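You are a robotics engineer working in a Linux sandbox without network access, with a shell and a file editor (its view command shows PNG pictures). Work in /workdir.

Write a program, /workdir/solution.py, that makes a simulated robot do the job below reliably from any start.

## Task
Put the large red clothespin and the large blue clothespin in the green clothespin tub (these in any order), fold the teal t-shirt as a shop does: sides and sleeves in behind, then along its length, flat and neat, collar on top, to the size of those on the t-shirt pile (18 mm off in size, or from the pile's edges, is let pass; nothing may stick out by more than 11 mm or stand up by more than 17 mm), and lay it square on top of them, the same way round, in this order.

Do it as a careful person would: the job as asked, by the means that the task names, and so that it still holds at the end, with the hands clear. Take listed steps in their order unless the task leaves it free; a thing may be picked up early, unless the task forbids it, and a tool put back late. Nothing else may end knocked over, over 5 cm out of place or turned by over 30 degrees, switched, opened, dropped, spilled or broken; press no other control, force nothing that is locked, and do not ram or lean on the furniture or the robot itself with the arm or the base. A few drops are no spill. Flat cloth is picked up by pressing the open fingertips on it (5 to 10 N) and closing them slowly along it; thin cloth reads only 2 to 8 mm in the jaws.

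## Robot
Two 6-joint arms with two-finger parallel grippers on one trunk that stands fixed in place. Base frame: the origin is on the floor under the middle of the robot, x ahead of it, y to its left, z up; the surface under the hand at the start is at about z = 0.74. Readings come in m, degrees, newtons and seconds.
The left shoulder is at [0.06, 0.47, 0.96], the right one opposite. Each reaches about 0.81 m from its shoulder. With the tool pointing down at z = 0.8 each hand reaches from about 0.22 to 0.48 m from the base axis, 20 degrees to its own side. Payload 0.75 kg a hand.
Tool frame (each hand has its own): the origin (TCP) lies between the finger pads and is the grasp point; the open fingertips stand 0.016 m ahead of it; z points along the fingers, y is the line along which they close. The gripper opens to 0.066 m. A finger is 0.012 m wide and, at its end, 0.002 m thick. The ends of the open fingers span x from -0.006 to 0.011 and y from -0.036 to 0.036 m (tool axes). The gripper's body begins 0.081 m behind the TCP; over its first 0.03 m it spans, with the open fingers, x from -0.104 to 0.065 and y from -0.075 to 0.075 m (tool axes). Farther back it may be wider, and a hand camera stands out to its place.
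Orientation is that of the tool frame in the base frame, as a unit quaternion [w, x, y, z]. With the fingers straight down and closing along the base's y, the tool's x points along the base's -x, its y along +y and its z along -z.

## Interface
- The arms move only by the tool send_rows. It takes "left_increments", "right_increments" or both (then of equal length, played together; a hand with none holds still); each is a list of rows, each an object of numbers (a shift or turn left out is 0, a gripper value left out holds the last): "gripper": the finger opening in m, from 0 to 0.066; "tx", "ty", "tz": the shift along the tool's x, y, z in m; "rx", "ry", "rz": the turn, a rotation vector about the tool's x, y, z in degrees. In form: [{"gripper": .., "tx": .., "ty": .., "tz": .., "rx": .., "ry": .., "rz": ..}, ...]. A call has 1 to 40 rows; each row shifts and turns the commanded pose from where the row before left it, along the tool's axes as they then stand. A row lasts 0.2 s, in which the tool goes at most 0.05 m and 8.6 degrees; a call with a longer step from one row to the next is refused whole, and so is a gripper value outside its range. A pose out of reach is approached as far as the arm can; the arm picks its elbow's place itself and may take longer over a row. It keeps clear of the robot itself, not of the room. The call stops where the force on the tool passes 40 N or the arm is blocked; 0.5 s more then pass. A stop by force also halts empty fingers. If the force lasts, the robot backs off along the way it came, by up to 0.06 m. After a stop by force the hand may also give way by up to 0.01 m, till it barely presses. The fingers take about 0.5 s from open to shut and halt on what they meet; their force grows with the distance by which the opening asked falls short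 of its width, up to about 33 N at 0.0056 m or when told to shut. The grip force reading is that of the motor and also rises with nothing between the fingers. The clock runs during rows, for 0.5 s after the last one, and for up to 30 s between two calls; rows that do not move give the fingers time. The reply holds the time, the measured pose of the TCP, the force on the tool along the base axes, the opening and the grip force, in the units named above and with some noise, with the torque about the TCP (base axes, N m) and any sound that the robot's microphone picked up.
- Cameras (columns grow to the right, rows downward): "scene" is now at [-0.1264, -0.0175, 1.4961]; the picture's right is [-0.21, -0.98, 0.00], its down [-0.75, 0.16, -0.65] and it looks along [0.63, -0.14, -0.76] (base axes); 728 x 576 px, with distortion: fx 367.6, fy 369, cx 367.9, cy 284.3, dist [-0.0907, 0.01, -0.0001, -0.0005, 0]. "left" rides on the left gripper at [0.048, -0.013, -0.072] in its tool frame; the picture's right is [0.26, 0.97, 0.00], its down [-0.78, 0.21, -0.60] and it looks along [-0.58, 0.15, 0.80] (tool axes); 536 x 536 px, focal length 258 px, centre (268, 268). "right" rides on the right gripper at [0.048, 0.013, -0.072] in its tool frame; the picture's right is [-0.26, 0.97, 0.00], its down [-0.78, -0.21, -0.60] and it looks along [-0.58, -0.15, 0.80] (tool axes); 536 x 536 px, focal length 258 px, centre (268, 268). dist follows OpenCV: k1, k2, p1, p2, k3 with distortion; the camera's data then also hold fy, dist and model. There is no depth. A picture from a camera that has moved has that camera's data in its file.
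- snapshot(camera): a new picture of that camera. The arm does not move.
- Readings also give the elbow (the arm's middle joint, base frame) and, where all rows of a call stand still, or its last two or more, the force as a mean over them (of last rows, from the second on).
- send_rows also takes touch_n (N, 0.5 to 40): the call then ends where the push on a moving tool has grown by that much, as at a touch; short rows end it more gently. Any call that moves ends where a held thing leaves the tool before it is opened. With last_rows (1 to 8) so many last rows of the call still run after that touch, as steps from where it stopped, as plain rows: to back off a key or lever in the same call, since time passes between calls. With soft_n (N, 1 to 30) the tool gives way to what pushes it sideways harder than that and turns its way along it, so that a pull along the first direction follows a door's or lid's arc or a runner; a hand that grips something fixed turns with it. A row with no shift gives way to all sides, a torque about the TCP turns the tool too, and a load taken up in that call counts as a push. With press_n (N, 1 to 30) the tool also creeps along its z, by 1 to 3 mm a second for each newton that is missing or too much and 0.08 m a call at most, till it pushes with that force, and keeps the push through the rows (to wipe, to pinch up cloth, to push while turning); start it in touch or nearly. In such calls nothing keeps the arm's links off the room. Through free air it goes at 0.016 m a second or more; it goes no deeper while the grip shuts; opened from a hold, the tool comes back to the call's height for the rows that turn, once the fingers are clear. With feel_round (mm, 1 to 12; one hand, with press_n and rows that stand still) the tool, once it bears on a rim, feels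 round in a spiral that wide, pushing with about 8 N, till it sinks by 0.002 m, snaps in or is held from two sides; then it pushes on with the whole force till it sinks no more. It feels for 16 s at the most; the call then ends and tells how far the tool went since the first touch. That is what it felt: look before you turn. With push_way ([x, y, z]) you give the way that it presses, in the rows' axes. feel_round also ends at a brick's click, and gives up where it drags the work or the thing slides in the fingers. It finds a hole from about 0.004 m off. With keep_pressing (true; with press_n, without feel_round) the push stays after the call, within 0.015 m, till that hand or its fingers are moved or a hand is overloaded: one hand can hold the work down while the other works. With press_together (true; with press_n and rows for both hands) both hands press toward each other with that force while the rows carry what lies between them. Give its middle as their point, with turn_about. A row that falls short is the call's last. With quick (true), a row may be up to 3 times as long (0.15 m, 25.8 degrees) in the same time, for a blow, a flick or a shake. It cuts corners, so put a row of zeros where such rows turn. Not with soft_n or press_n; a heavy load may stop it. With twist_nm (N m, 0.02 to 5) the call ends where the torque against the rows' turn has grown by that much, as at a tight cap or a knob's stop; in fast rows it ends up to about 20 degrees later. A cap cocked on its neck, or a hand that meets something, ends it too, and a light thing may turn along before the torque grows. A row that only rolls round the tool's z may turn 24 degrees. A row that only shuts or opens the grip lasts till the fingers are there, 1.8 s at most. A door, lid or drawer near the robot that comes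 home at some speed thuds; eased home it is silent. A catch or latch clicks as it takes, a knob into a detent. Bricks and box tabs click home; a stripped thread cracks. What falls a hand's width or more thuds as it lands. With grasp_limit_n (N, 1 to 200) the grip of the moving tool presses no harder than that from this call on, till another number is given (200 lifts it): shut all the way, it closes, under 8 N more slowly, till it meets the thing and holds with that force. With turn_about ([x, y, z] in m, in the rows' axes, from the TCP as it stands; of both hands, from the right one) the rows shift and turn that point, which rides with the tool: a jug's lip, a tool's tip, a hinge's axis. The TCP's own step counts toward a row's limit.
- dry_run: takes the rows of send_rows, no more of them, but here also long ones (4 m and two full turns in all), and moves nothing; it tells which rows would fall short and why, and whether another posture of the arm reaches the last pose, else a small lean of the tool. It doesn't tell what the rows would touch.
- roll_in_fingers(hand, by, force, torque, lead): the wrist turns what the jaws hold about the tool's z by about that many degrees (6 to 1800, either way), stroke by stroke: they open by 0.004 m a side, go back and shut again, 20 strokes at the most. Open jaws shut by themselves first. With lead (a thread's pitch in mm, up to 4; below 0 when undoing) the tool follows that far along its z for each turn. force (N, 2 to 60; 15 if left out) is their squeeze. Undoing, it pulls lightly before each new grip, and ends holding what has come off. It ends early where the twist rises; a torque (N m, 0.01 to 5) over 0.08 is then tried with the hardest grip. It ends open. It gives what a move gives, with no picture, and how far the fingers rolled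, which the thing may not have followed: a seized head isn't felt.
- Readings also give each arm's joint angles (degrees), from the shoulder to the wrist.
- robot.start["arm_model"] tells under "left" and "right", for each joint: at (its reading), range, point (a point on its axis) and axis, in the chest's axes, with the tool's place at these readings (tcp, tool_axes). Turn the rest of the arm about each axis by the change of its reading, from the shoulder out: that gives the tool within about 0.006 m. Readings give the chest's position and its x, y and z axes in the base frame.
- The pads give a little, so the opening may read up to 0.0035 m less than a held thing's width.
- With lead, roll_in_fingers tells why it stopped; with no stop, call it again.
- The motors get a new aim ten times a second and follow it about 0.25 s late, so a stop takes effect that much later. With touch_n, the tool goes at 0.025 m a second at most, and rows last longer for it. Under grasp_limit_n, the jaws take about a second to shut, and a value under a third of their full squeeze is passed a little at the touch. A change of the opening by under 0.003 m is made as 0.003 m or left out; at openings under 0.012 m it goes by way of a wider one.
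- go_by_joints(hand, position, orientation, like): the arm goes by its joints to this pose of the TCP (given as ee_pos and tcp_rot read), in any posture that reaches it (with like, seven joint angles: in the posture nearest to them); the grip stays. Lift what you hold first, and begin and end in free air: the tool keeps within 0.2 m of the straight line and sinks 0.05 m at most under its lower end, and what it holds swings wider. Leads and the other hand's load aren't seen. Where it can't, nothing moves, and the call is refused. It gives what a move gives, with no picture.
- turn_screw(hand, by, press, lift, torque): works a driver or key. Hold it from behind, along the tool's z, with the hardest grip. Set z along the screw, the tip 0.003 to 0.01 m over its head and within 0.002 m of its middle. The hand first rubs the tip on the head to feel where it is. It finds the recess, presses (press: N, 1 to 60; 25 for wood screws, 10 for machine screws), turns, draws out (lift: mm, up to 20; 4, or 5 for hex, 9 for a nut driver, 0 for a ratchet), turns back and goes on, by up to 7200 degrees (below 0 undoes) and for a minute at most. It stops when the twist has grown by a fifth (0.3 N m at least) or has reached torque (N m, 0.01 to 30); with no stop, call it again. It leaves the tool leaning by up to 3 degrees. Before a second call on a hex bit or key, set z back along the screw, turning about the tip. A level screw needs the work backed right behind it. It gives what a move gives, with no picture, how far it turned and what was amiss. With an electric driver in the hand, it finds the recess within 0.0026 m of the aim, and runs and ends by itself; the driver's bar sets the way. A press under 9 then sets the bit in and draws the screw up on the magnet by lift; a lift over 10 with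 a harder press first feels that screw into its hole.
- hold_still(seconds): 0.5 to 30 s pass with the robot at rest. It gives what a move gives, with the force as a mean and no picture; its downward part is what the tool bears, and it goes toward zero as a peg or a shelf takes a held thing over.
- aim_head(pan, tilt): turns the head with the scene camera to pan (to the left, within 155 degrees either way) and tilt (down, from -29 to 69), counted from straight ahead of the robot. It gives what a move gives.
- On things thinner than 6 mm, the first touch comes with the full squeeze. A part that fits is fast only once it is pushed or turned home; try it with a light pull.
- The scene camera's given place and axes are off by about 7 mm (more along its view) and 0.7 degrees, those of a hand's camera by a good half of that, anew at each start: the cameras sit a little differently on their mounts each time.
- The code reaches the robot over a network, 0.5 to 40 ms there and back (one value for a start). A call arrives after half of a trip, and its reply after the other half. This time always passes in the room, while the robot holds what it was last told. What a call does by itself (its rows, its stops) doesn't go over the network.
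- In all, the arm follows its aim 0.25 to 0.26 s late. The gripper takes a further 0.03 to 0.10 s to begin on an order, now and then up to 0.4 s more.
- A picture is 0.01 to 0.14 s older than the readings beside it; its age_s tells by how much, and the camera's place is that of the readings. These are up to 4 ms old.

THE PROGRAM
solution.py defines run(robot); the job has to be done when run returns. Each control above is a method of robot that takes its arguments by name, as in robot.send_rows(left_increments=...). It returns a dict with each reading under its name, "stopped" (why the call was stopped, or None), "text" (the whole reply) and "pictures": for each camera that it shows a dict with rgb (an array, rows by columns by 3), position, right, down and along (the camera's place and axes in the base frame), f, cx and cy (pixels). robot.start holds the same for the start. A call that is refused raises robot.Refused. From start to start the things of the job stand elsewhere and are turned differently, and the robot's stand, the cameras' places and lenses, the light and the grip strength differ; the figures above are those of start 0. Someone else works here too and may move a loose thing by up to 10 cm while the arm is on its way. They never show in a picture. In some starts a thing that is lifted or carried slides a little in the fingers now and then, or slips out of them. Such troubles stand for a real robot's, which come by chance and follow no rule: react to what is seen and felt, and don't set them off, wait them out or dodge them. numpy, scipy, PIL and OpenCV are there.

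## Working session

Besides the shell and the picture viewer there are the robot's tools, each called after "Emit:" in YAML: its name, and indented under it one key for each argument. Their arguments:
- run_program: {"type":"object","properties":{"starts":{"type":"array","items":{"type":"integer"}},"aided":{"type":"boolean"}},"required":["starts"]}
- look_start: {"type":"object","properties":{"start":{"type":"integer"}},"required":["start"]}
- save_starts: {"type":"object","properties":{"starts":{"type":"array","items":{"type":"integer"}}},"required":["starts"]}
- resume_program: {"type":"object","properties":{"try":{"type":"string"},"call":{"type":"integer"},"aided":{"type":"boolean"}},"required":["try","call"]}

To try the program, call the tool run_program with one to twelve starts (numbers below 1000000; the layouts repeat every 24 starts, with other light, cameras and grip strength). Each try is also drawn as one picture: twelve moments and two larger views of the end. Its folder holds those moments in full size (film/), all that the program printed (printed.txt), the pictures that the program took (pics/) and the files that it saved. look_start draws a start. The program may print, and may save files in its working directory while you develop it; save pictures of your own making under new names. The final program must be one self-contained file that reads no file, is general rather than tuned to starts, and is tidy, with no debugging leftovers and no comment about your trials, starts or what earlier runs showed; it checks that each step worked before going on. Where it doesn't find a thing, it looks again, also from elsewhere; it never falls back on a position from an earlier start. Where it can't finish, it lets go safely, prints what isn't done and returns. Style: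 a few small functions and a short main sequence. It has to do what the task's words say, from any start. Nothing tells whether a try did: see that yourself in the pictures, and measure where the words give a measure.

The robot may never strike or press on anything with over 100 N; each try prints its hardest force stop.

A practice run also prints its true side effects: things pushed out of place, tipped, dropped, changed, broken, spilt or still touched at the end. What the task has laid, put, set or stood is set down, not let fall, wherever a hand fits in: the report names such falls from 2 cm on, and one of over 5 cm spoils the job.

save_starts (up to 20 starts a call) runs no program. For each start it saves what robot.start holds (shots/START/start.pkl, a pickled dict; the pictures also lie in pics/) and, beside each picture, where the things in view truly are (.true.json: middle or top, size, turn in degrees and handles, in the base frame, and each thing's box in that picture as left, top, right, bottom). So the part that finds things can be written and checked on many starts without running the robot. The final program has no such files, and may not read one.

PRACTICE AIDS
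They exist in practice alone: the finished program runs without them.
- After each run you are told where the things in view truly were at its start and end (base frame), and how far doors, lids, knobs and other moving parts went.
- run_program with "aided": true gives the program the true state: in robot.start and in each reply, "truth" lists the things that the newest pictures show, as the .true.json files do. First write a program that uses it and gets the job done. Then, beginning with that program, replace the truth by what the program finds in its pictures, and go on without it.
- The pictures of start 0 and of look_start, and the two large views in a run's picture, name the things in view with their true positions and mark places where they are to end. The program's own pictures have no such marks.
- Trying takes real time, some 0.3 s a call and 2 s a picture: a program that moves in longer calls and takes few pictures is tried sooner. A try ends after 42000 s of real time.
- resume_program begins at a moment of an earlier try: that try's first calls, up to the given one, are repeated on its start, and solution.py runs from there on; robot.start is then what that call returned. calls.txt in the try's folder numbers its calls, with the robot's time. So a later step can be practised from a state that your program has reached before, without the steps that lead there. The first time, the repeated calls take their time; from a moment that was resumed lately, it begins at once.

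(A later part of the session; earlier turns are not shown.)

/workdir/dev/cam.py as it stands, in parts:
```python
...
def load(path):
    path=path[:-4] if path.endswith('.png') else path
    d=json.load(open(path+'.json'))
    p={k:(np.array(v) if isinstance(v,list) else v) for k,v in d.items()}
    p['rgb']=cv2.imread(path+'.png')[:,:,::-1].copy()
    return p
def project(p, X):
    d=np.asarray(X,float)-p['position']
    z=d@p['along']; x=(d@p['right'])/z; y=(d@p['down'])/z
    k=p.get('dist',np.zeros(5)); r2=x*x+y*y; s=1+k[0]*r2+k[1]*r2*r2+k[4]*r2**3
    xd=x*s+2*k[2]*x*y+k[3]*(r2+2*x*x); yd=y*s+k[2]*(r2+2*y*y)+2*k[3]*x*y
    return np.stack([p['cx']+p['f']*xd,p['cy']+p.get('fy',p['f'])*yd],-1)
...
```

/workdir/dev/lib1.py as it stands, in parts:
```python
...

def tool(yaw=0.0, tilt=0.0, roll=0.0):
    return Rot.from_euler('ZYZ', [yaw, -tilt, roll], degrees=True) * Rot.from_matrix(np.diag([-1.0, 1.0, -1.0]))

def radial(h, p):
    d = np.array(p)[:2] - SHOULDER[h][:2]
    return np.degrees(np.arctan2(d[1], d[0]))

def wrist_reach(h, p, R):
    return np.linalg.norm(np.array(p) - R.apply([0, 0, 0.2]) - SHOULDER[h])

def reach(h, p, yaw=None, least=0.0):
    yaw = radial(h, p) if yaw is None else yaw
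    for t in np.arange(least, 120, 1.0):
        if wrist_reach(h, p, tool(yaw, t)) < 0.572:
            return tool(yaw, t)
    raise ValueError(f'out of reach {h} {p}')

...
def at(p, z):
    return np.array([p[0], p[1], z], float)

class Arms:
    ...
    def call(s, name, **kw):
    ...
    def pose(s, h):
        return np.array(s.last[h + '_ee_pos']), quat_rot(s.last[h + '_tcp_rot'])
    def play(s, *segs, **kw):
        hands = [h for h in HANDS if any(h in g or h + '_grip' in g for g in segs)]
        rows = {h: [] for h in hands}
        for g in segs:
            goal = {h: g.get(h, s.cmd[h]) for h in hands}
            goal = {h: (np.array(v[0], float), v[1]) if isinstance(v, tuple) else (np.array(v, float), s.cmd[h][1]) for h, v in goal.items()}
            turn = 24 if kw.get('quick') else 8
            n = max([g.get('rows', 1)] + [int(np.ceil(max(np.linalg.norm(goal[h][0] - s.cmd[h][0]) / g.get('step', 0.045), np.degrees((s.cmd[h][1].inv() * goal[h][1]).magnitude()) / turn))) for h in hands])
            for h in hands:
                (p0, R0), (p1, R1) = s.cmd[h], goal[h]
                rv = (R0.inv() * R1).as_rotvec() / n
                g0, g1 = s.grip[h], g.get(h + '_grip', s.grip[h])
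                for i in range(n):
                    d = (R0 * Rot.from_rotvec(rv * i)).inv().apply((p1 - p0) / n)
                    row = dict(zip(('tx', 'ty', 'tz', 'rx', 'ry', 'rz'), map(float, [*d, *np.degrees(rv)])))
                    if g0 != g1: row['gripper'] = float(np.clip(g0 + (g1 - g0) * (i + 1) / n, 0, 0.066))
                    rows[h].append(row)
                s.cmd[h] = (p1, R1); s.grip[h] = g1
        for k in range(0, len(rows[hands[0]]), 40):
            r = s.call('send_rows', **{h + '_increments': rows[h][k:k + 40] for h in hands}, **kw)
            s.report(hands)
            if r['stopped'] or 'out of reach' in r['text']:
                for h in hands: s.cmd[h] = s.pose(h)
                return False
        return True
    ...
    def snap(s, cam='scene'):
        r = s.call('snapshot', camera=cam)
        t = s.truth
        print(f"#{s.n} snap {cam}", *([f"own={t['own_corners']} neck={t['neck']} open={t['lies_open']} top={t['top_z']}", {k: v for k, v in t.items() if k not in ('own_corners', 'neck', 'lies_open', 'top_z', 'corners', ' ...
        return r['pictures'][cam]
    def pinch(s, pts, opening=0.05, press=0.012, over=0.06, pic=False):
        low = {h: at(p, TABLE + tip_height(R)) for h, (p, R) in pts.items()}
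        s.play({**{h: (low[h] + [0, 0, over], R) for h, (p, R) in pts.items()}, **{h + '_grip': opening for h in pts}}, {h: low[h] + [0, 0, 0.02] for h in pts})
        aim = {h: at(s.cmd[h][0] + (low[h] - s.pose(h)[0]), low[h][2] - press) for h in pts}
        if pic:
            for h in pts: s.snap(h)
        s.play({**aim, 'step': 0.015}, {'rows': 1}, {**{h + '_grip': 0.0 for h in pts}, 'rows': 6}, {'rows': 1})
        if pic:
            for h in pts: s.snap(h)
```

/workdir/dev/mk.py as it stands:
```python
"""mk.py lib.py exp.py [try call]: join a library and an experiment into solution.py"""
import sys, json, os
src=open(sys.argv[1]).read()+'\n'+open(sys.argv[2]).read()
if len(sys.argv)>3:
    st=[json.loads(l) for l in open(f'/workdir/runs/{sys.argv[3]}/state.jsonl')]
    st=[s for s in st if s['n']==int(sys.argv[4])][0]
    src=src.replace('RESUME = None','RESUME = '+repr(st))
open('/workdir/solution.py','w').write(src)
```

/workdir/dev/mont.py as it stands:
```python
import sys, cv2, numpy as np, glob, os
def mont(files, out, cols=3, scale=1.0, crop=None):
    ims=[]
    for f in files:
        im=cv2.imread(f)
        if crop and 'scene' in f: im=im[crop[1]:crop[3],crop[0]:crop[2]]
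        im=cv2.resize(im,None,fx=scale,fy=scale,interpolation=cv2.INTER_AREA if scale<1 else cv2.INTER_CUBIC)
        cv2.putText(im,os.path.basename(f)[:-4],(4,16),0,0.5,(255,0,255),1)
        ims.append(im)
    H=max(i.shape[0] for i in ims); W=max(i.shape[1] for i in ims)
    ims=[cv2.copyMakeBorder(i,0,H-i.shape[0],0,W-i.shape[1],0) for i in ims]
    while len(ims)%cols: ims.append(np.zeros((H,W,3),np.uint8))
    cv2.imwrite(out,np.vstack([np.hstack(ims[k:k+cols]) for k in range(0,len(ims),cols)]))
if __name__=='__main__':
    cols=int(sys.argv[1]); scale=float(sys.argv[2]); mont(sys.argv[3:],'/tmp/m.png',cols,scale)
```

View /tmp/m.png

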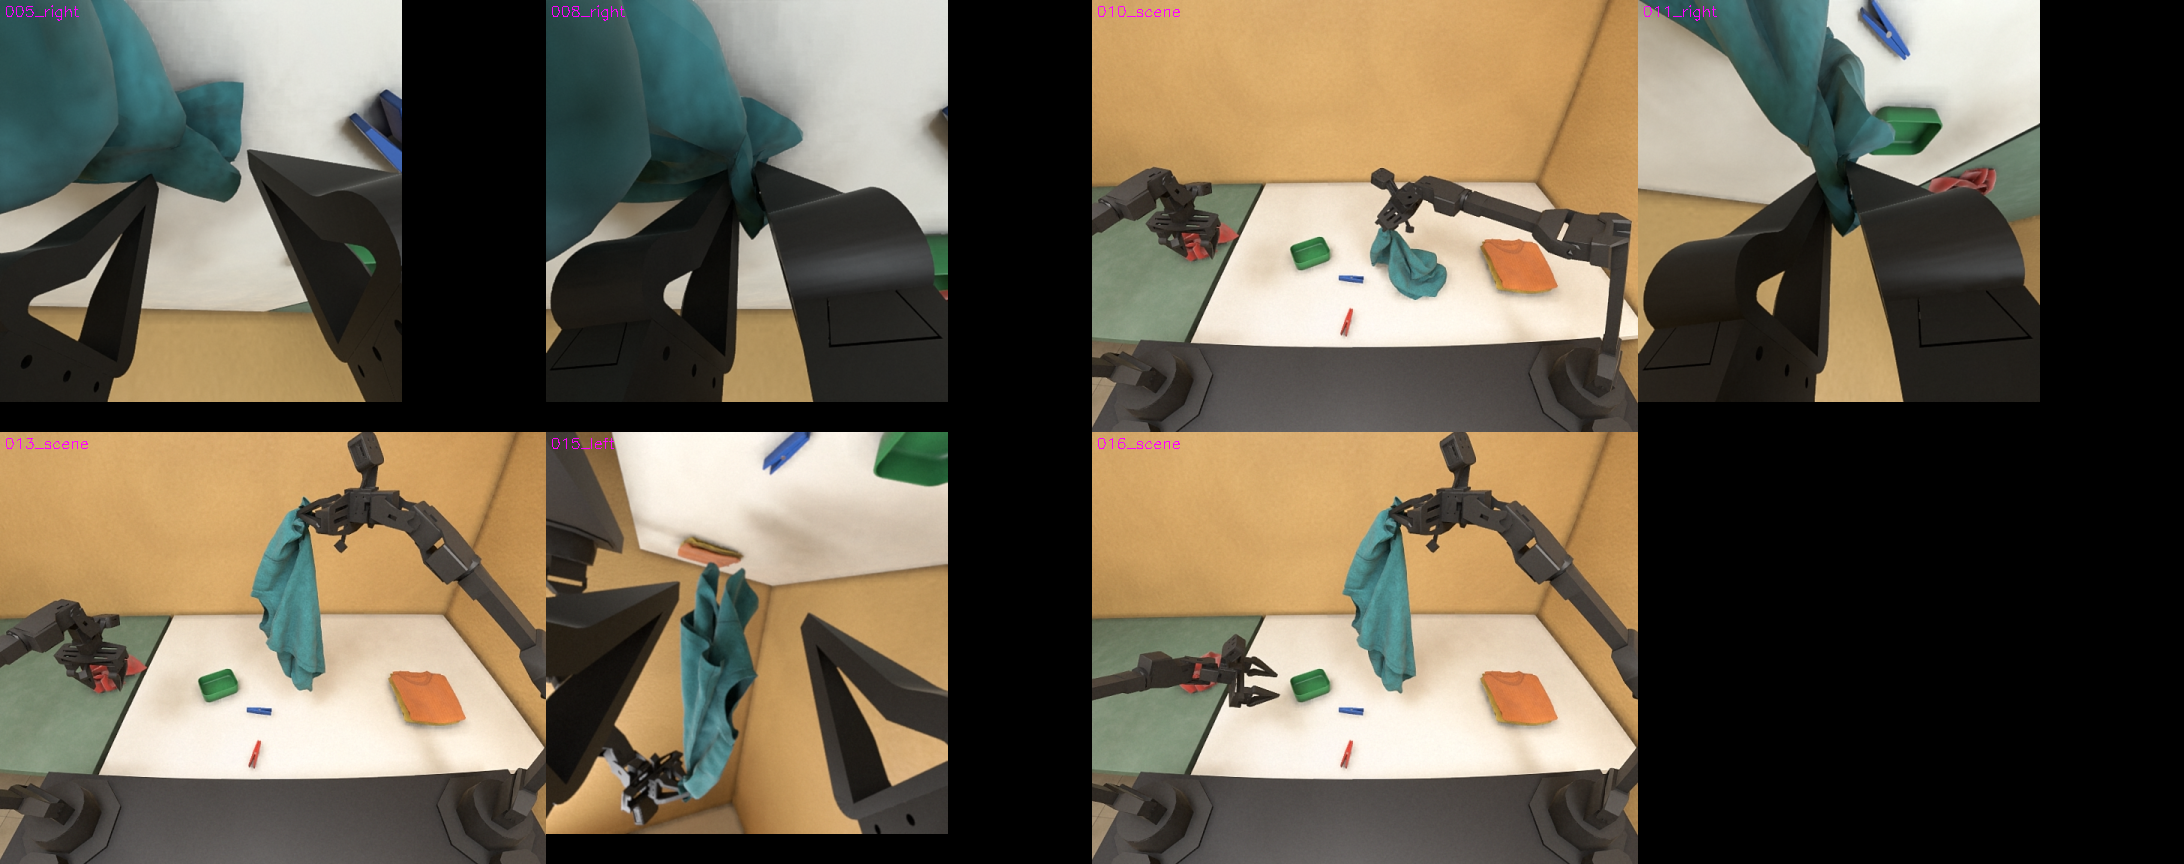

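```bash
cd /workdir; python3 -c "
import cv2,numpy as np
a=cv2.imread('runs/006_start0/pics/016_scene.png')[60:370,290:480]
b=cv2.imread('runs/006_start0/pics/015_left.png')[::-1,::-1][30:380,220:410]
c=cv2.imread('runs/004_start0/pics/009_right.png')[160:360,160:380]
cv2.imwrite('/tmp/m.png',np.hstack([cv2.resize(x,(int(x.shape[1]*930/x.shape[0]),930),interpolation=cv2.INTER_CUBIC) for x in (a,b,c)]))"
```

```text
(no output)
```

View /tmp/m.png

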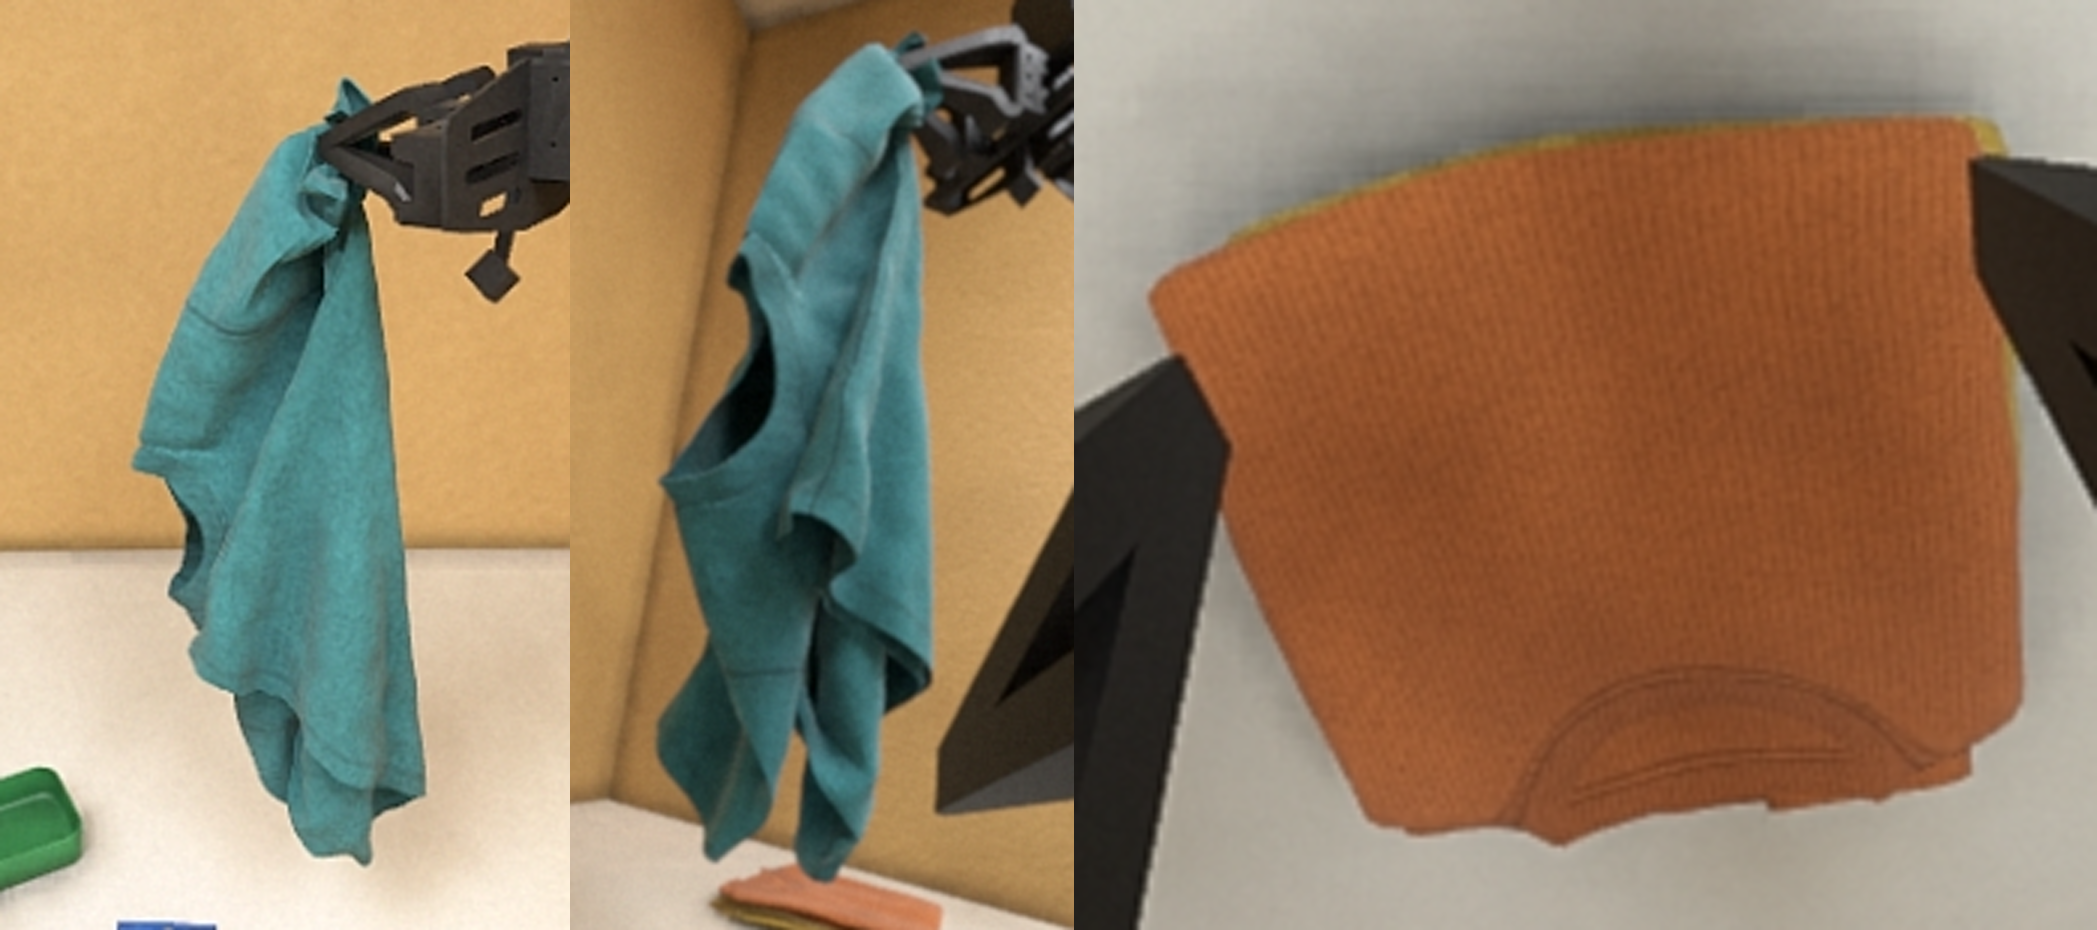

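```bash
cd /workdir/dev; python3 -c "
from cam import *
from lib1 import *
ims=[]
for n,h in [(26,'left'),(37,'left'),(48,'right'),(58,'right'),(68,'right'),(78,'right'),(88,'right')]:
    s=load(f'../runs/005_start0/pics/{n+1:03d}_scene'); c=load(f'../runs/005_start0/pics/{n:03d}_{h}')
    sg=1 if h=='left' else -1
    M=np.array([[0.26*sg,0.97,0],[-0.78,0.21*sg,-0.6],[-0.58,0.15*sg,0.8]])
    R,_=Rot.align_vectors(np.array([c['right'],c['down'],c['along']]),M)
    p=c['position']-R.apply([0.048,-0.013*sg,-0.072])
    uv=project(s,p+R.apply([[x,y,0.016] for x in (-0.006,0.011) for y in (-0.034,0.034)]))
    u0,v0=(uv.mean(0)-30).astype(int)
    im=cv2.resize(s['rgb'][v0:v0+60,u0:u0+60],None,fx=8,fy=8,interpolation=cv2.INTER_CUBIC)
    for u,v in uv: cv2.circle(im,(int((u-u0)*8),int((v-v0)*8)),3,(255,0,255),-1)
    ims.append(im)
uv=project(s,np.array([[0.292,0.067,0.756],[0.448,0.064,0.756]]))
u0,v0=(uv.mean(0)-40).astype(int)
im=cv2.resize(s['rgb'][v0:v0+80,u0:u0+80],None,fx=6,fy=6,interpolation=cv2.INTER_CUBIC)
for u,v in uv: cv2.circle(im,(int((u-u0)*6),int((v-v0)*6)),3,(255,0,255),-1)
ims.append(im)
cv2.imwrite('/tmp/m.png',np.vstack([np.hstack(ims[:4]),np.hstack(ims[4:])])[:,:,::-1])
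"
```

```text
(no output)
```

View /tmp/m.png

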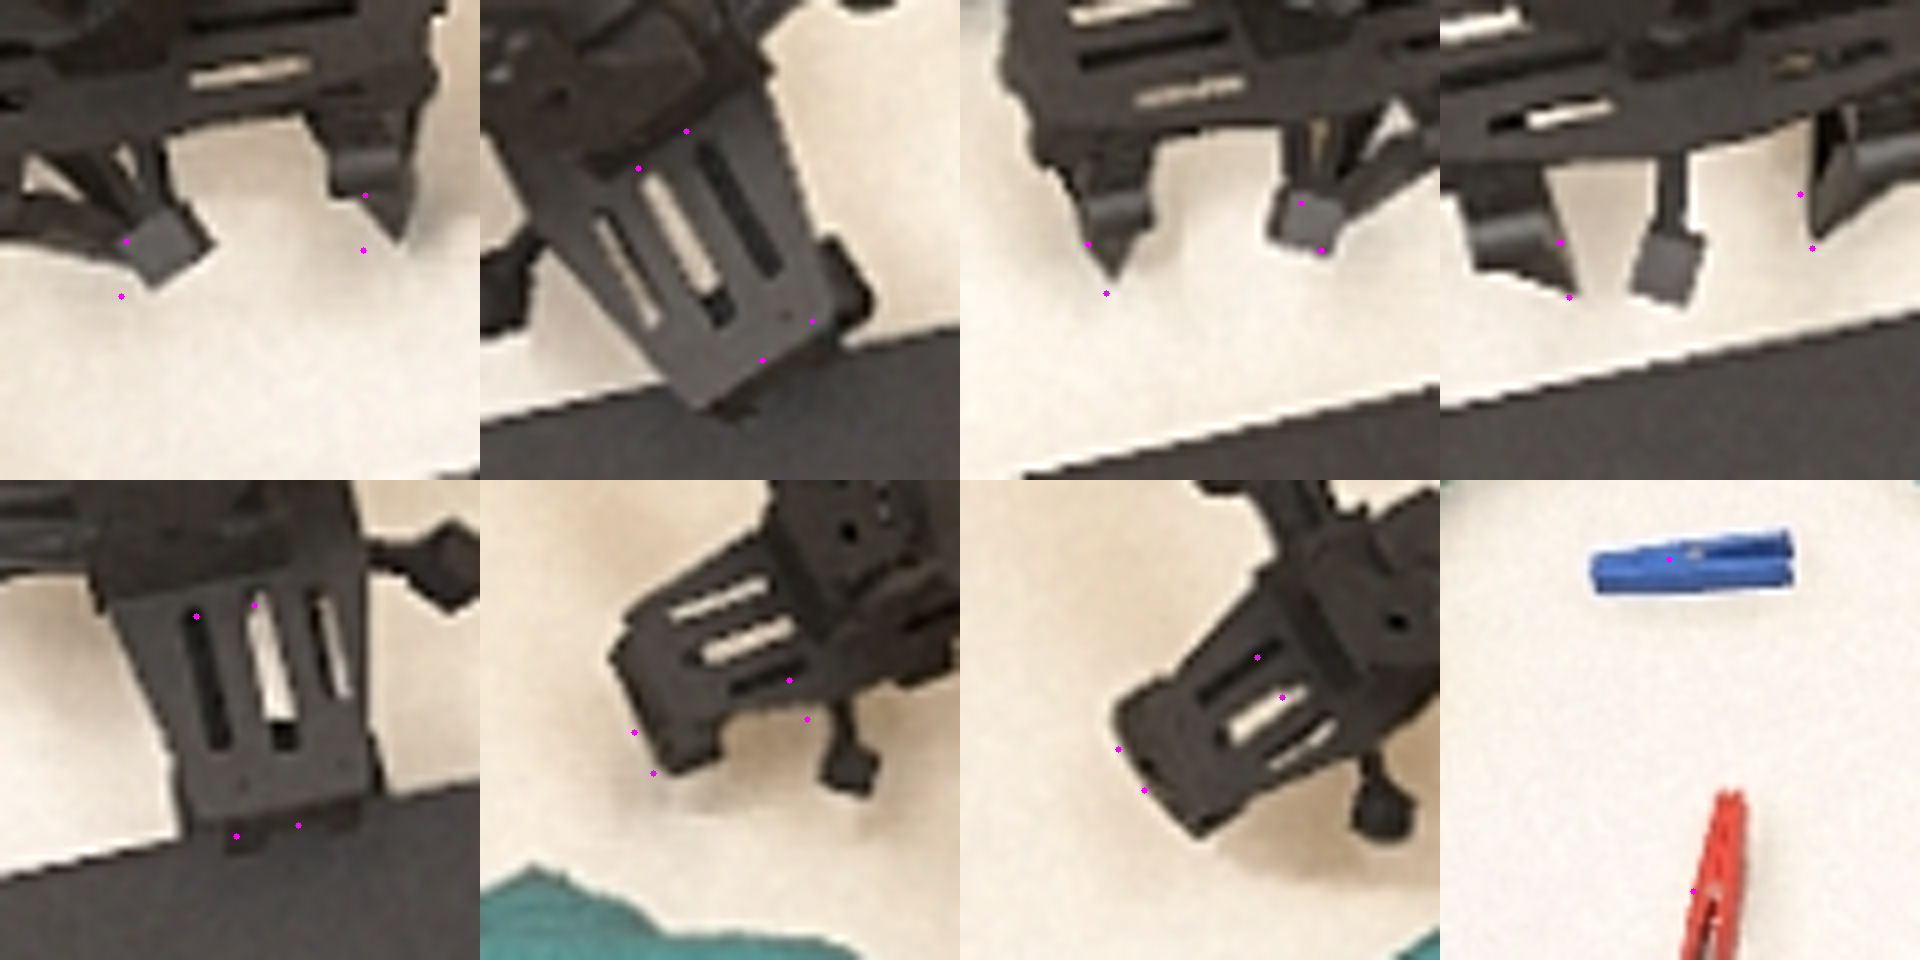

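```bash
cd /workdir; python3 - <<'EOF'
s=open('dev/lib1.py').read()
s=s.replace('''def tool(yaw=0.0, tilt=0.0, roll=0.0):
    return Rot.from_euler('ZYZ', [yaw, -tilt, roll], degrees=True) * Rot.from_matrix(np.diag([-1.0, 1.0, -1.0]))
''','''def tool(yaw=0.0, tilt=0.0, toward=None):
    toward = yaw if toward is None else toward
    return Rot.from_euler('ZYZ', [toward, -tilt, yaw - toward], degrees=True) * Rot.from_matrix(np.diag([-1.0, 1.0, -1.0]))

def near_angle(a, ref, period=180.0):
    return ref + (a - ref + period / 2) % period - period / 2

def unit(deg):
    return np.array([np.cos(np.radians(deg)), np.sin(np.radians(deg)), 0.0])

def lean(h, p, yaw, least=0.0):
    for t in np.arange(least, 120, 1.0):
        R = tool(yaw, t, radial(h, p))
        if wrist_reach(h, p, R) < 0.572:
            return R
    raise ValueError(f'out of reach {h} {p}')
''')
s=s.replace('''                    if g0 != g1: row['gripper'] = float(np.clip(g0 + (g1 - g0) * (i + 1) / n, 0, 0.066))
''','''                    if g0 != g1: row['gripper'] = float(np.clip(g0 + (g1 - g0) * (i + 1) / n, 0, 0.066))
''')
s=s.replace('''{'rows': 1}, {**{h + '_grip': 0.0 for h in pts}, 'rows': 6}, {'rows': 1})''','''{**{h: aim[h] - [0, 0, 0.002] for h in pts}, **{h + '_grip': 0.014 for h in pts}, 'rows': 4}, {h + '_grip': 0.0 for h in pts})''')
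open('dev/lib1.py','w').write(s)
EOF
cat > dev/e.py <<'EOF'
def run(robot):
    A = Arms(robot)
    T = {t['name']: t for t in robot.start['truth']}
    tub, tyaw = np.array(T['peg tub']['top']), T['peg tub']['yaw']
    A.call('aim_head', pan=0, tilt=48)
    A.play(dict(right=([0.30, -0.45, 1.05], tool(0))))
    for k, name in enumerate(['large red clothespin', 'large blue clothespin']):
        p = at(T[name]['centre'], 0.76)
        R = lean('left', p, near_angle(T[name]['yaw'], radial('left', p)))
        A.play(dict(left=(at(p, 0.86), R), left_grip=0.05), dict(left=at(p, 0.79)))
        A.snap('left')
        A.play(dict(left=at(p, 0.757), step=0.015), dict(left_grip=0.0))
        yaw = near_angle(tyaw, radial('left', tub))
        q = tub + unit(yaw + 90) * (0.016 if k else -0.016)
        R = lean('left', at(q, 0.76), yaw)
        A.play(dict(left=at(p, 0.84)), dict(left=(at(q, 0.84), R)))
        A.snap('left')
        A.play(dict(left=at(q, 0.763), step=0.02), dict(left_grip=0.028), dict(left=at(q, 0.85)))
    q = tub + unit(yaw + 90) * 0.048
    A.play(dict(left=at(q, 0.85), left_grip=0.035), dict(left=at(q, 0.777), step=0.02), dict(left_grip=0.0))
    q2 = np.array([0.70, 0.47, 0.79])
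    R2 = lean('left', q2, yaw)
    A.play(dict(left=at(q, 0.79)), dict(left=(q2, R2), step=0.03), dict(left=at(q2, 0.777)), dict(left_grip=0.035), dict(left=at(q2, 0.87) - [0.03, 0, 0]))
    A.play(dict(left=([0.30, 0.45, 1.0], tool(0)), left_grip=0.066))
    A.snap()
    p = np.array([0.51, -0.05, 0.76])
    A.pinch({'right': (p, reach('right', p, least=15))})
    q = [0.45, -0.05, 1.0]; q2 = [0.45, 0.12, 1.30]
    A.play(dict(right=(q, reach('right', q, least=30))), dict(right=(q2, reach('right', q2, least=70))), dict(rows=2))
    A.snap()
    q = [0.45, 0.15, 1.18]; q2 = [0.42, -0.30, 0.80]
    A.play(dict(right=(q, reach('right', q, least=60))), dict(right=(q2, reach('right', q2, least=30))))
    A.snap()
    A.play(dict(left=([0.35, 0.1, 0.95], tool(-30, 10))))
    A.snap('left')
EOF
python3 dev/mk.py dev/lib1.py dev/e.py
```

```text
(no output)
```

Emit:
run_program:
  starts: [0]
  aided: true

```text
start 0: the program crashed; ended at 39 s after 20 calls; force stops 0; side effects: tee is still touched; picture: runs/007_start0/film.png
truly, at the start (base frame, m): large red clothespin middle [0.292, 0.067, 0.748], turned 167.0 degrees; peg tub top [0.553, 0.215, 0.744], turned -64.0 degrees; large blue clothespin middle [0.448, 0.064, 0.748], turned -96.0 degrees; teal t-shirt middle [0.483, -0.173, 0.768], its own corners (two of the hem, then the upper outer ends) [[0.485, -0.216, 0.743], [0.425, -0.2, 0.741], [0.506, -0.033, 0.741], [0.524, -0.251, 0.745]], the middle of its top edge [0.539, -0.223, 0.742], 22% lying open
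truly, at the end (base frame, m): large red clothespin middle [0.642, 0.434, 0.752], turned 98.0 degrees; peg tub top [0.658, 0.438, 0.744], turned -66.0 degrees; large blue clothespin middle [0.667, 0.448, 0.752], turned -68.0 degrees; teal t-shirt middle [0.488, -0.165, 0.767], its own corners (two of the hem, then the upper outer ends) [[0.489, -0.213, 0.742], [0.425, -0.198, 0.741], [0.522, -0.034, 0.742], [0.529, -0.245, 0.745]], the middle of its top edge [0.542, -0.215, 0.742], 22% lying open; green clothespin tub middle [0.658, 0.438, 0.76], turned -66.0 degrees
#2 t=3.3 r=2 r pos=[ 0.3   -0.448  1.048] err=[ 0  2 -2] F=[5.7, 0.6, 4.3] w=0.066 gf=0.1
#3 t=5.4 r=4 l pos=[0.295 0.063 0.798] err=[ 3 -4  8] F=[0.0, -1.3, 2.7] w=0.0499 gf=0.0
#4 snap left
#5 t=7.3 r=6 l pos=[0.294 0.064 0.762] err=[ 2 -3  5] F=[-1.9, 0.9, 3.6] w=0.0152 gf=32.6
#6 t=9.8 r=8 l pos=[0.535 0.206 0.838] err=[-4 -2 -2] F=[-11.5, 5.7, 1.0] w=0.0151 gf=32.6
#7 snap left
#8 t=11.9 r=11 l pos=[0.533 0.208 0.832] err=[ -6   0 -18] F=[0.5, -0.4, -5.0] w=0.0281 gf=0.1
#9 t=13.7 r=12 l pos=[0.448 0.06  0.796] err=[ 0 -4  6] F=[1.2, -1.1, 2.5] w=0.0498 gf=0.0
#10 snap left
#11 t=15.8 r=15 l pos=[0.447 0.06  0.761] err=[-1 -4  4] F=[-3.6, 3.0, 3.6] w=0.0154 gf=33.2
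#12 t=17.7 r=17 l pos=[0.566 0.223 0.84 ] err=[-2  1  0] F=[-13.3, 6.1, 0.4] w=0.0154 gf=32.6
#13 snap left
#14 t=19.9 r=20 l pos=[0.564 0.223 0.832] err=[ -3   1 -18] F=[0.6, 0.7, -4.2] w=0.0283 gf=0.0
#15 t=22.2 r=22 l pos=[0.595 0.233 0.776] err=[-1 -3 -1] F=[7.7, -3.1, 3.9] w=0.0022 gf=32.9
#16 t=25.9 r=26 l pos=[0.669 0.464 0.852] err=[ -1  -6 -18] F=[14.5, -0.7, -2.4] w=0.035 gf=0.1
#17 t=28.2 r=28 l pos=[0.304 0.449 0.999] err=[ 4 -1 -1] F=[6.0, 0.9, 3.2] w=0.066 gf=0.1
#18 snap scene own=[[0.485, -0.216, 0.743], [0.425, -0.2, 0.741], [0.506, -0.033, 0.741], [0.524, -0.251, 0.745]] neck=[0.539, -0.223, 0.742] open=0.22 top=0.819 {}
#19 t=31.3 r=34 r pos=[ 0.506 -0.054  0.778] err=[-4 -4 -1] F=[-11.1, -9.8, 2.3] w=0.051 gf=0.0
#20 t=38.9 r=129 r pos=[ 0.522 -0.043  0.76 ] err=[ 8  4 15] F=[-2.9, -5.4, 8.9] w=0.0076 gf=12.5
Traceback (most recent call last):
  File "solution.py", line 146, in run
    A.play(dict(right=(q, reach('right', q, least=30))), dict(right=(q2, reach('right', q2, least=70))), dict(rows=2))
                                                                         ~~~~~^^^^^^^^^^^^^^^^^^^^^^^
  File "solution.py", line 42, in reach
    raise ValueError(f'out of reach {h} {p}')
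ValueError: out of reach right [0.45, 0.12, 1.3]
```

```bash
cd /workdir; cat > dev/e.py <<'EOF'
def run(robot):
    A = Arms(robot)
    q = [0.45, -0.05, 1.0]; q2 = [0.42, 0.04, 1.30]
    A.play(dict(right=(q, reach('right', q, least=30))), dict(right=(q2, reach('right', q2, least=70))), dict(rows=2))
    A.snap()
    q = [0.42, 0.10, 1.18]; q2 = [0.42, -0.30, 0.80]
    A.play(dict(right=(q, reach('right', q, least=60))), dict(right=(q2, reach('right', q2, least=30))))
    A.snap()
    A.play(dict(left=([0.33, 0.05, 0.95], tool(-30, 10))))
    A.snap('left')
EOF
python3 dev/mk.py dev/lib1.py dev/e.py 007_start0 20
```

```text
(no output)
```

Emit:
resume_program:
  try: "007_start0"
  call: 20
  aided: true

```text
start 0: the program ran to its end; ended at 49 s after 6 calls; force stops 0; side effects: tee is still touched; picture: runs/008_start0/film.png
truly, at the start (base frame, m): large red clothespin middle [0.292, 0.067, 0.748], turned 167.0 degrees; peg tub top [0.553, 0.215, 0.744], turned -64.0 degrees; large blue clothespin middle [0.448, 0.064, 0.748], turned -96.0 degrees; teal t-shirt middle [0.483, -0.173, 0.768], its own corners (two of the hem, then the upper outer ends) [[0.485, -0.216, 0.743], [0.425, -0.2, 0.741], [0.506, -0.033, 0.741], [0.524, -0.251, 0.745]], the middle of its top edge [0.539, -0.223, 0.742], 22% lying open
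truly, at the end (base frame, m): teal t-shirt middle [0.417, -0.101, 0.766], its own corners (two of the hem, then the upper outer ends) [[0.428, 0.001, 0.742], [0.364, -0.026, 0.778], [0.425, -0.284, 0.788], [0.491, -0.016, 0.741]], the middle of its top edge [0.367, -0.076, 0.773], 24% lying open; folded orange t-shirt middle [0.491, -0.525, 0.771], turned -92.0 degrees; folded yellow t-shirt middle [0.5, -0.524, 0.75], turned -95.0 degrees
#21 t=42.4 r=43 r pos=[0.424 0.04  1.297] err=[ 4 -1 -3] F=[-9.3, -11.2, -9.4] w=0.0073 gf=11.1
#22 snap scene own=[[0.422, 0.029, 0.813], [0.376, 0.106, 0.997], [0.43, 0.057, 1.296], [0.477, 0.04, 0.819]] neck=[0.4, 0.119, 1.062] open=0.1 top=1.325 {}
#23 t=46.3 r=99 r pos=[ 0.42  -0.292  0.804] err=[0 8 4] F=[1.6, 0.7, 3.4] w=0.0073 gf=11.0
#24 snap scene own=[[0.428, 0.001, 0.742], [0.364, -0.026, 0.778], [0.425, -0.283, 0.789], [0.491, -0.016, 0.741]] neck=[0.367, -0.076, 0.773] open=0.24 top=0.824 {}
#25 t=48.7 r=150 l pos=[0.328 0.054 0.95 ] err=[-2  4  0] F=[-5.1, 8.4, -3.1] w=0.066 gf=0.1
#26 snap left
```

```bash
cd /workdir; cat runs/008_start0/calls.txt | tail -8; ls runs/008_start0/pics; python3 dev/mont.py 3 1 $(ls runs/008_start0/pics/*.png | tail -3)
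```

```text
19 31.3 s send_rows
20 38.9 s send_rows
21 42.4 s send_rows
22 42.4 s snapshot
23 46.3 s send_rows
24 46.3 s snapshot
25 48.7 s send_rows
26 48.7 s snapshot
029_scene.json
029_scene.png
031_scene.json
031_scene.png
033_left.json
033_left.png
```

View /tmp/m.png

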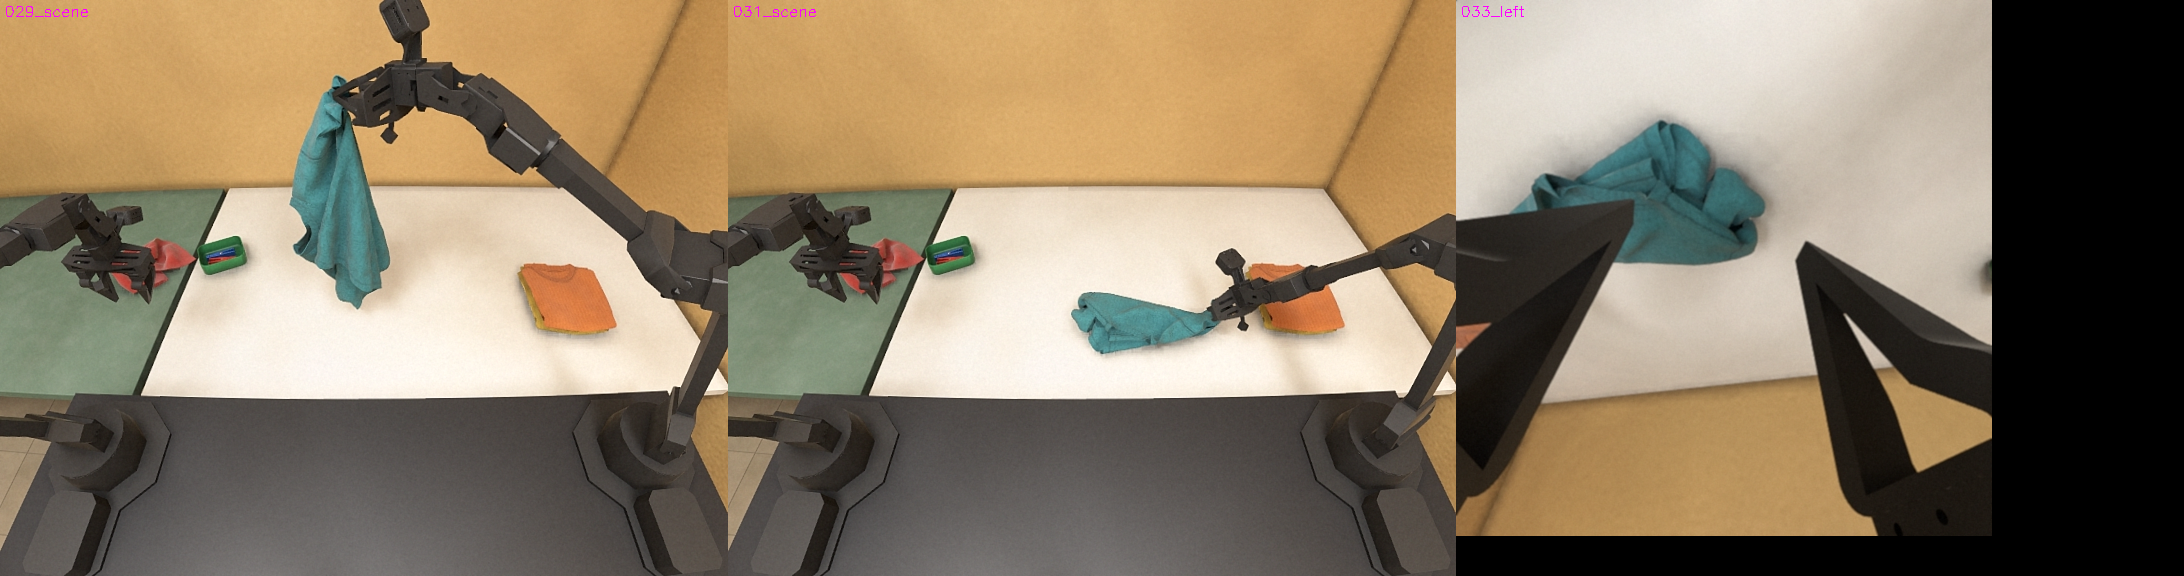

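```bash
cd /workdir; cat > dev/e.py <<'EOF'
def run(robot):
    A = Arms(robot)
    q = [0.45, -0.05, 1.0]; q2 = [0.42, -0.03, 1.38]
    A.play(dict(right=(q, reach('right', q, least=30)), left=([0.30, 0.30, 0.95], tool(-45, 40))), dict(right=(q2, reach('right', q2, least=70)), left=([0.30, 0.15, 0.92], tool(-53, 80))), dict(rows=2))
    A.snap(); A.snap('left')
    p = np.array(A.truth['own_corners'][3]) + [0, 0, 0.018]
    y = radial('left', p); R = tool(y, 80)
    A.play(dict(left=(p - unit(y) * 0.07, R), left_grip=0.05))
    A.snap(); A.snap('left')
    A.play(dict(left=p + unit(y) * 0.012, step=0.03), dict(left_grip=0.0))
    A.snap(); A.snap('left')
    d = np.linalg.norm(A.pose('left')[0] - A.pose('right')[0]); print('d', d)
    mid = np.array([0.50, 0, 1.26])
    segs = []
    for a in (35, 65, 90):
        v = np.array([0, np.sin(np.radians(a)), -np.cos(np.radians(a))]) * (d / 2 - (0.02 if a < 90 else 0))
        m = np.array([0.44 + 0.2 * a / 90, 0, 1.14 + 0.1 * a / 90])
        segs.append(dict(left=(m + v, reach('left', m + v, least=75)), right=(m - v, reach('right', m - v, least=75))))
    A.play(*segs, dict(rows=2))
    A.snap()
EOF
python3 dev/mk.py dev/lib1.py dev/e.py 007_start0 20
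```

```text
(no output)
```

Emit:
resume_program:
  try: "007_start0"
  call: 20
  aided: true

```text
start 0: the program ran to its end; ended at 55 s after 11 calls; force stops 0; side effects: tee is still touched; picture: runs/009_start0/film.png
truly, at the start (base frame, m): large red clothespin middle [0.292, 0.067, 0.748], turned 167.0 degrees; peg tub top [0.553, 0.215, 0.744], turned -64.0 degrees; large blue clothespin middle [0.448, 0.064, 0.748], turned -96.0 degrees; teal t-shirt middle [0.483, -0.173, 0.768], its own corners (two of the hem, then the upper outer ends) [[0.485, -0.216, 0.743], [0.425, -0.2, 0.741], [0.506, -0.033, 0.741], [0.524, -0.251, 0.745]], the middle of its top edge [0.539, -0.223, 0.742], 22% lying open
truly, at the end (base frame, m): large red clothespin middle [0.642, 0.434, 0.752], turned 98.0 degrees; peg tub top [0.658, 0.438, 0.744], turned -66.0 degrees; large blue clothespin middle [0.667, 0.448, 0.752], turned -68.0 degrees; teal t-shirt middle [0.624, -0.046, 1.114], its own corners (two of the hem, then the upper outer ends) [[0.651, 0.053, 0.853], [0.667, -0.229, 0.952], [0.638, -0.201, 1.258], [0.625, 0.202, 1.188]], the middle of its top edge [0.593, -0.015, 1.141], 20% lying open
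#21 t=43.1 r=50 l pos=[0.304 0.17  0.926] err=[ 4 20  6] F=[-3.3, 3.5, 3.5] w=0.066 gf=0.2
#21 t=43.1 r=50 r pos=[ 0.422 -0.033  1.376] err=[ 3 -3 -4] F=[-6.4, -9.0, -9.8] w=0.0073 gf=11.1
   !! left hand out of reach, approached as far as the arm can: row 17 (row 17: joint 4, 6 at its end (1 is at the shoulder); short by 0.019 m and 5.0 degrees)
#22 snap scene own=[[0.409, -0.049, 0.897], [0.398, 0.041, 1.079], [0.43, -0.017, 1.377], [0.483, -0.03, 0.902]] neck=[0.421, 0.063, 1.145] open=0.11 top=1.405 {}
#23 snap left
#24 t=44.2 r=63 l pos=[0.368 0.095 0.922] err=[-68  73   2] F=[-3.9, 3.8, 2.2] w=0.0563 gf=0.1
   !! left hand out of reach, approached as far as the arm can: row 3 (row 3: joint 4, 6 at its end (1 is at the shoulder); short by 0.02 m and 2.0 degrees)
#25 snap scene own=[[0.417, -0.052, 0.896], [0.376, 0.022, 1.077], [0.43, -0.016, 1.378], [0.484, -0.022, 0.902]] neck=[0.397, 0.043, 1.145] open=0.11 top=1.405 {}
#26 snap left
#27 t=51.6 r=139 l pos=[ 0.486 -0.042  0.92 ] err=[-2 -1  0] F=[-4.0, 5.2, 1.9] w=0.0026 gf=7.6
#28 snap scene own=[[0.459, -0.074, 0.902], [0.395, 0.022, 1.075], [0.429, -0.016, 1.379], [0.488, -0.059, 0.907]] neck=[0.416, 0.035, 1.14] open=0.11 top=1.406 {}
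#29 snap left
d 0.46177483690647325
#30 t=54.7 r=177 l pos=[0.615 0.213 1.2  ] err=[-25 -18 -40] F=[-8.1, 4.8, -4.6] w=0.0025 gf=7.3
#30 t=54.7 r=177 r pos=[ 0.625 -0.213  1.26 ] err=[-15  18  20] F=[0.6, 1.5, 4.6] w=0.0072 gf=11.2
   !! left hand out of reach, approached as far as the arm can: row 12 (row 12: joint 4, 6 at its end (1 is at the shoulder); short by 0.013 m and 1.0 degrees)
#31 snap scene own=[[0.651, 0.053, 0.853], [0.667, -0.229, 0.952], [0.638, -0.201, 1.258], [0.625, 0.202, 1.188]] neck=[0.593, -0.015, 1.141] open=0.2 top=1.287 {}
```

```bash
cd /workdir; d=$(ls -d runs/*/ | tail -1); python3 dev/mont.py 4 0.75 $(ls $d/pics/*.png | grep -v /000_ | tail -12)
```

```text
(no output)
```

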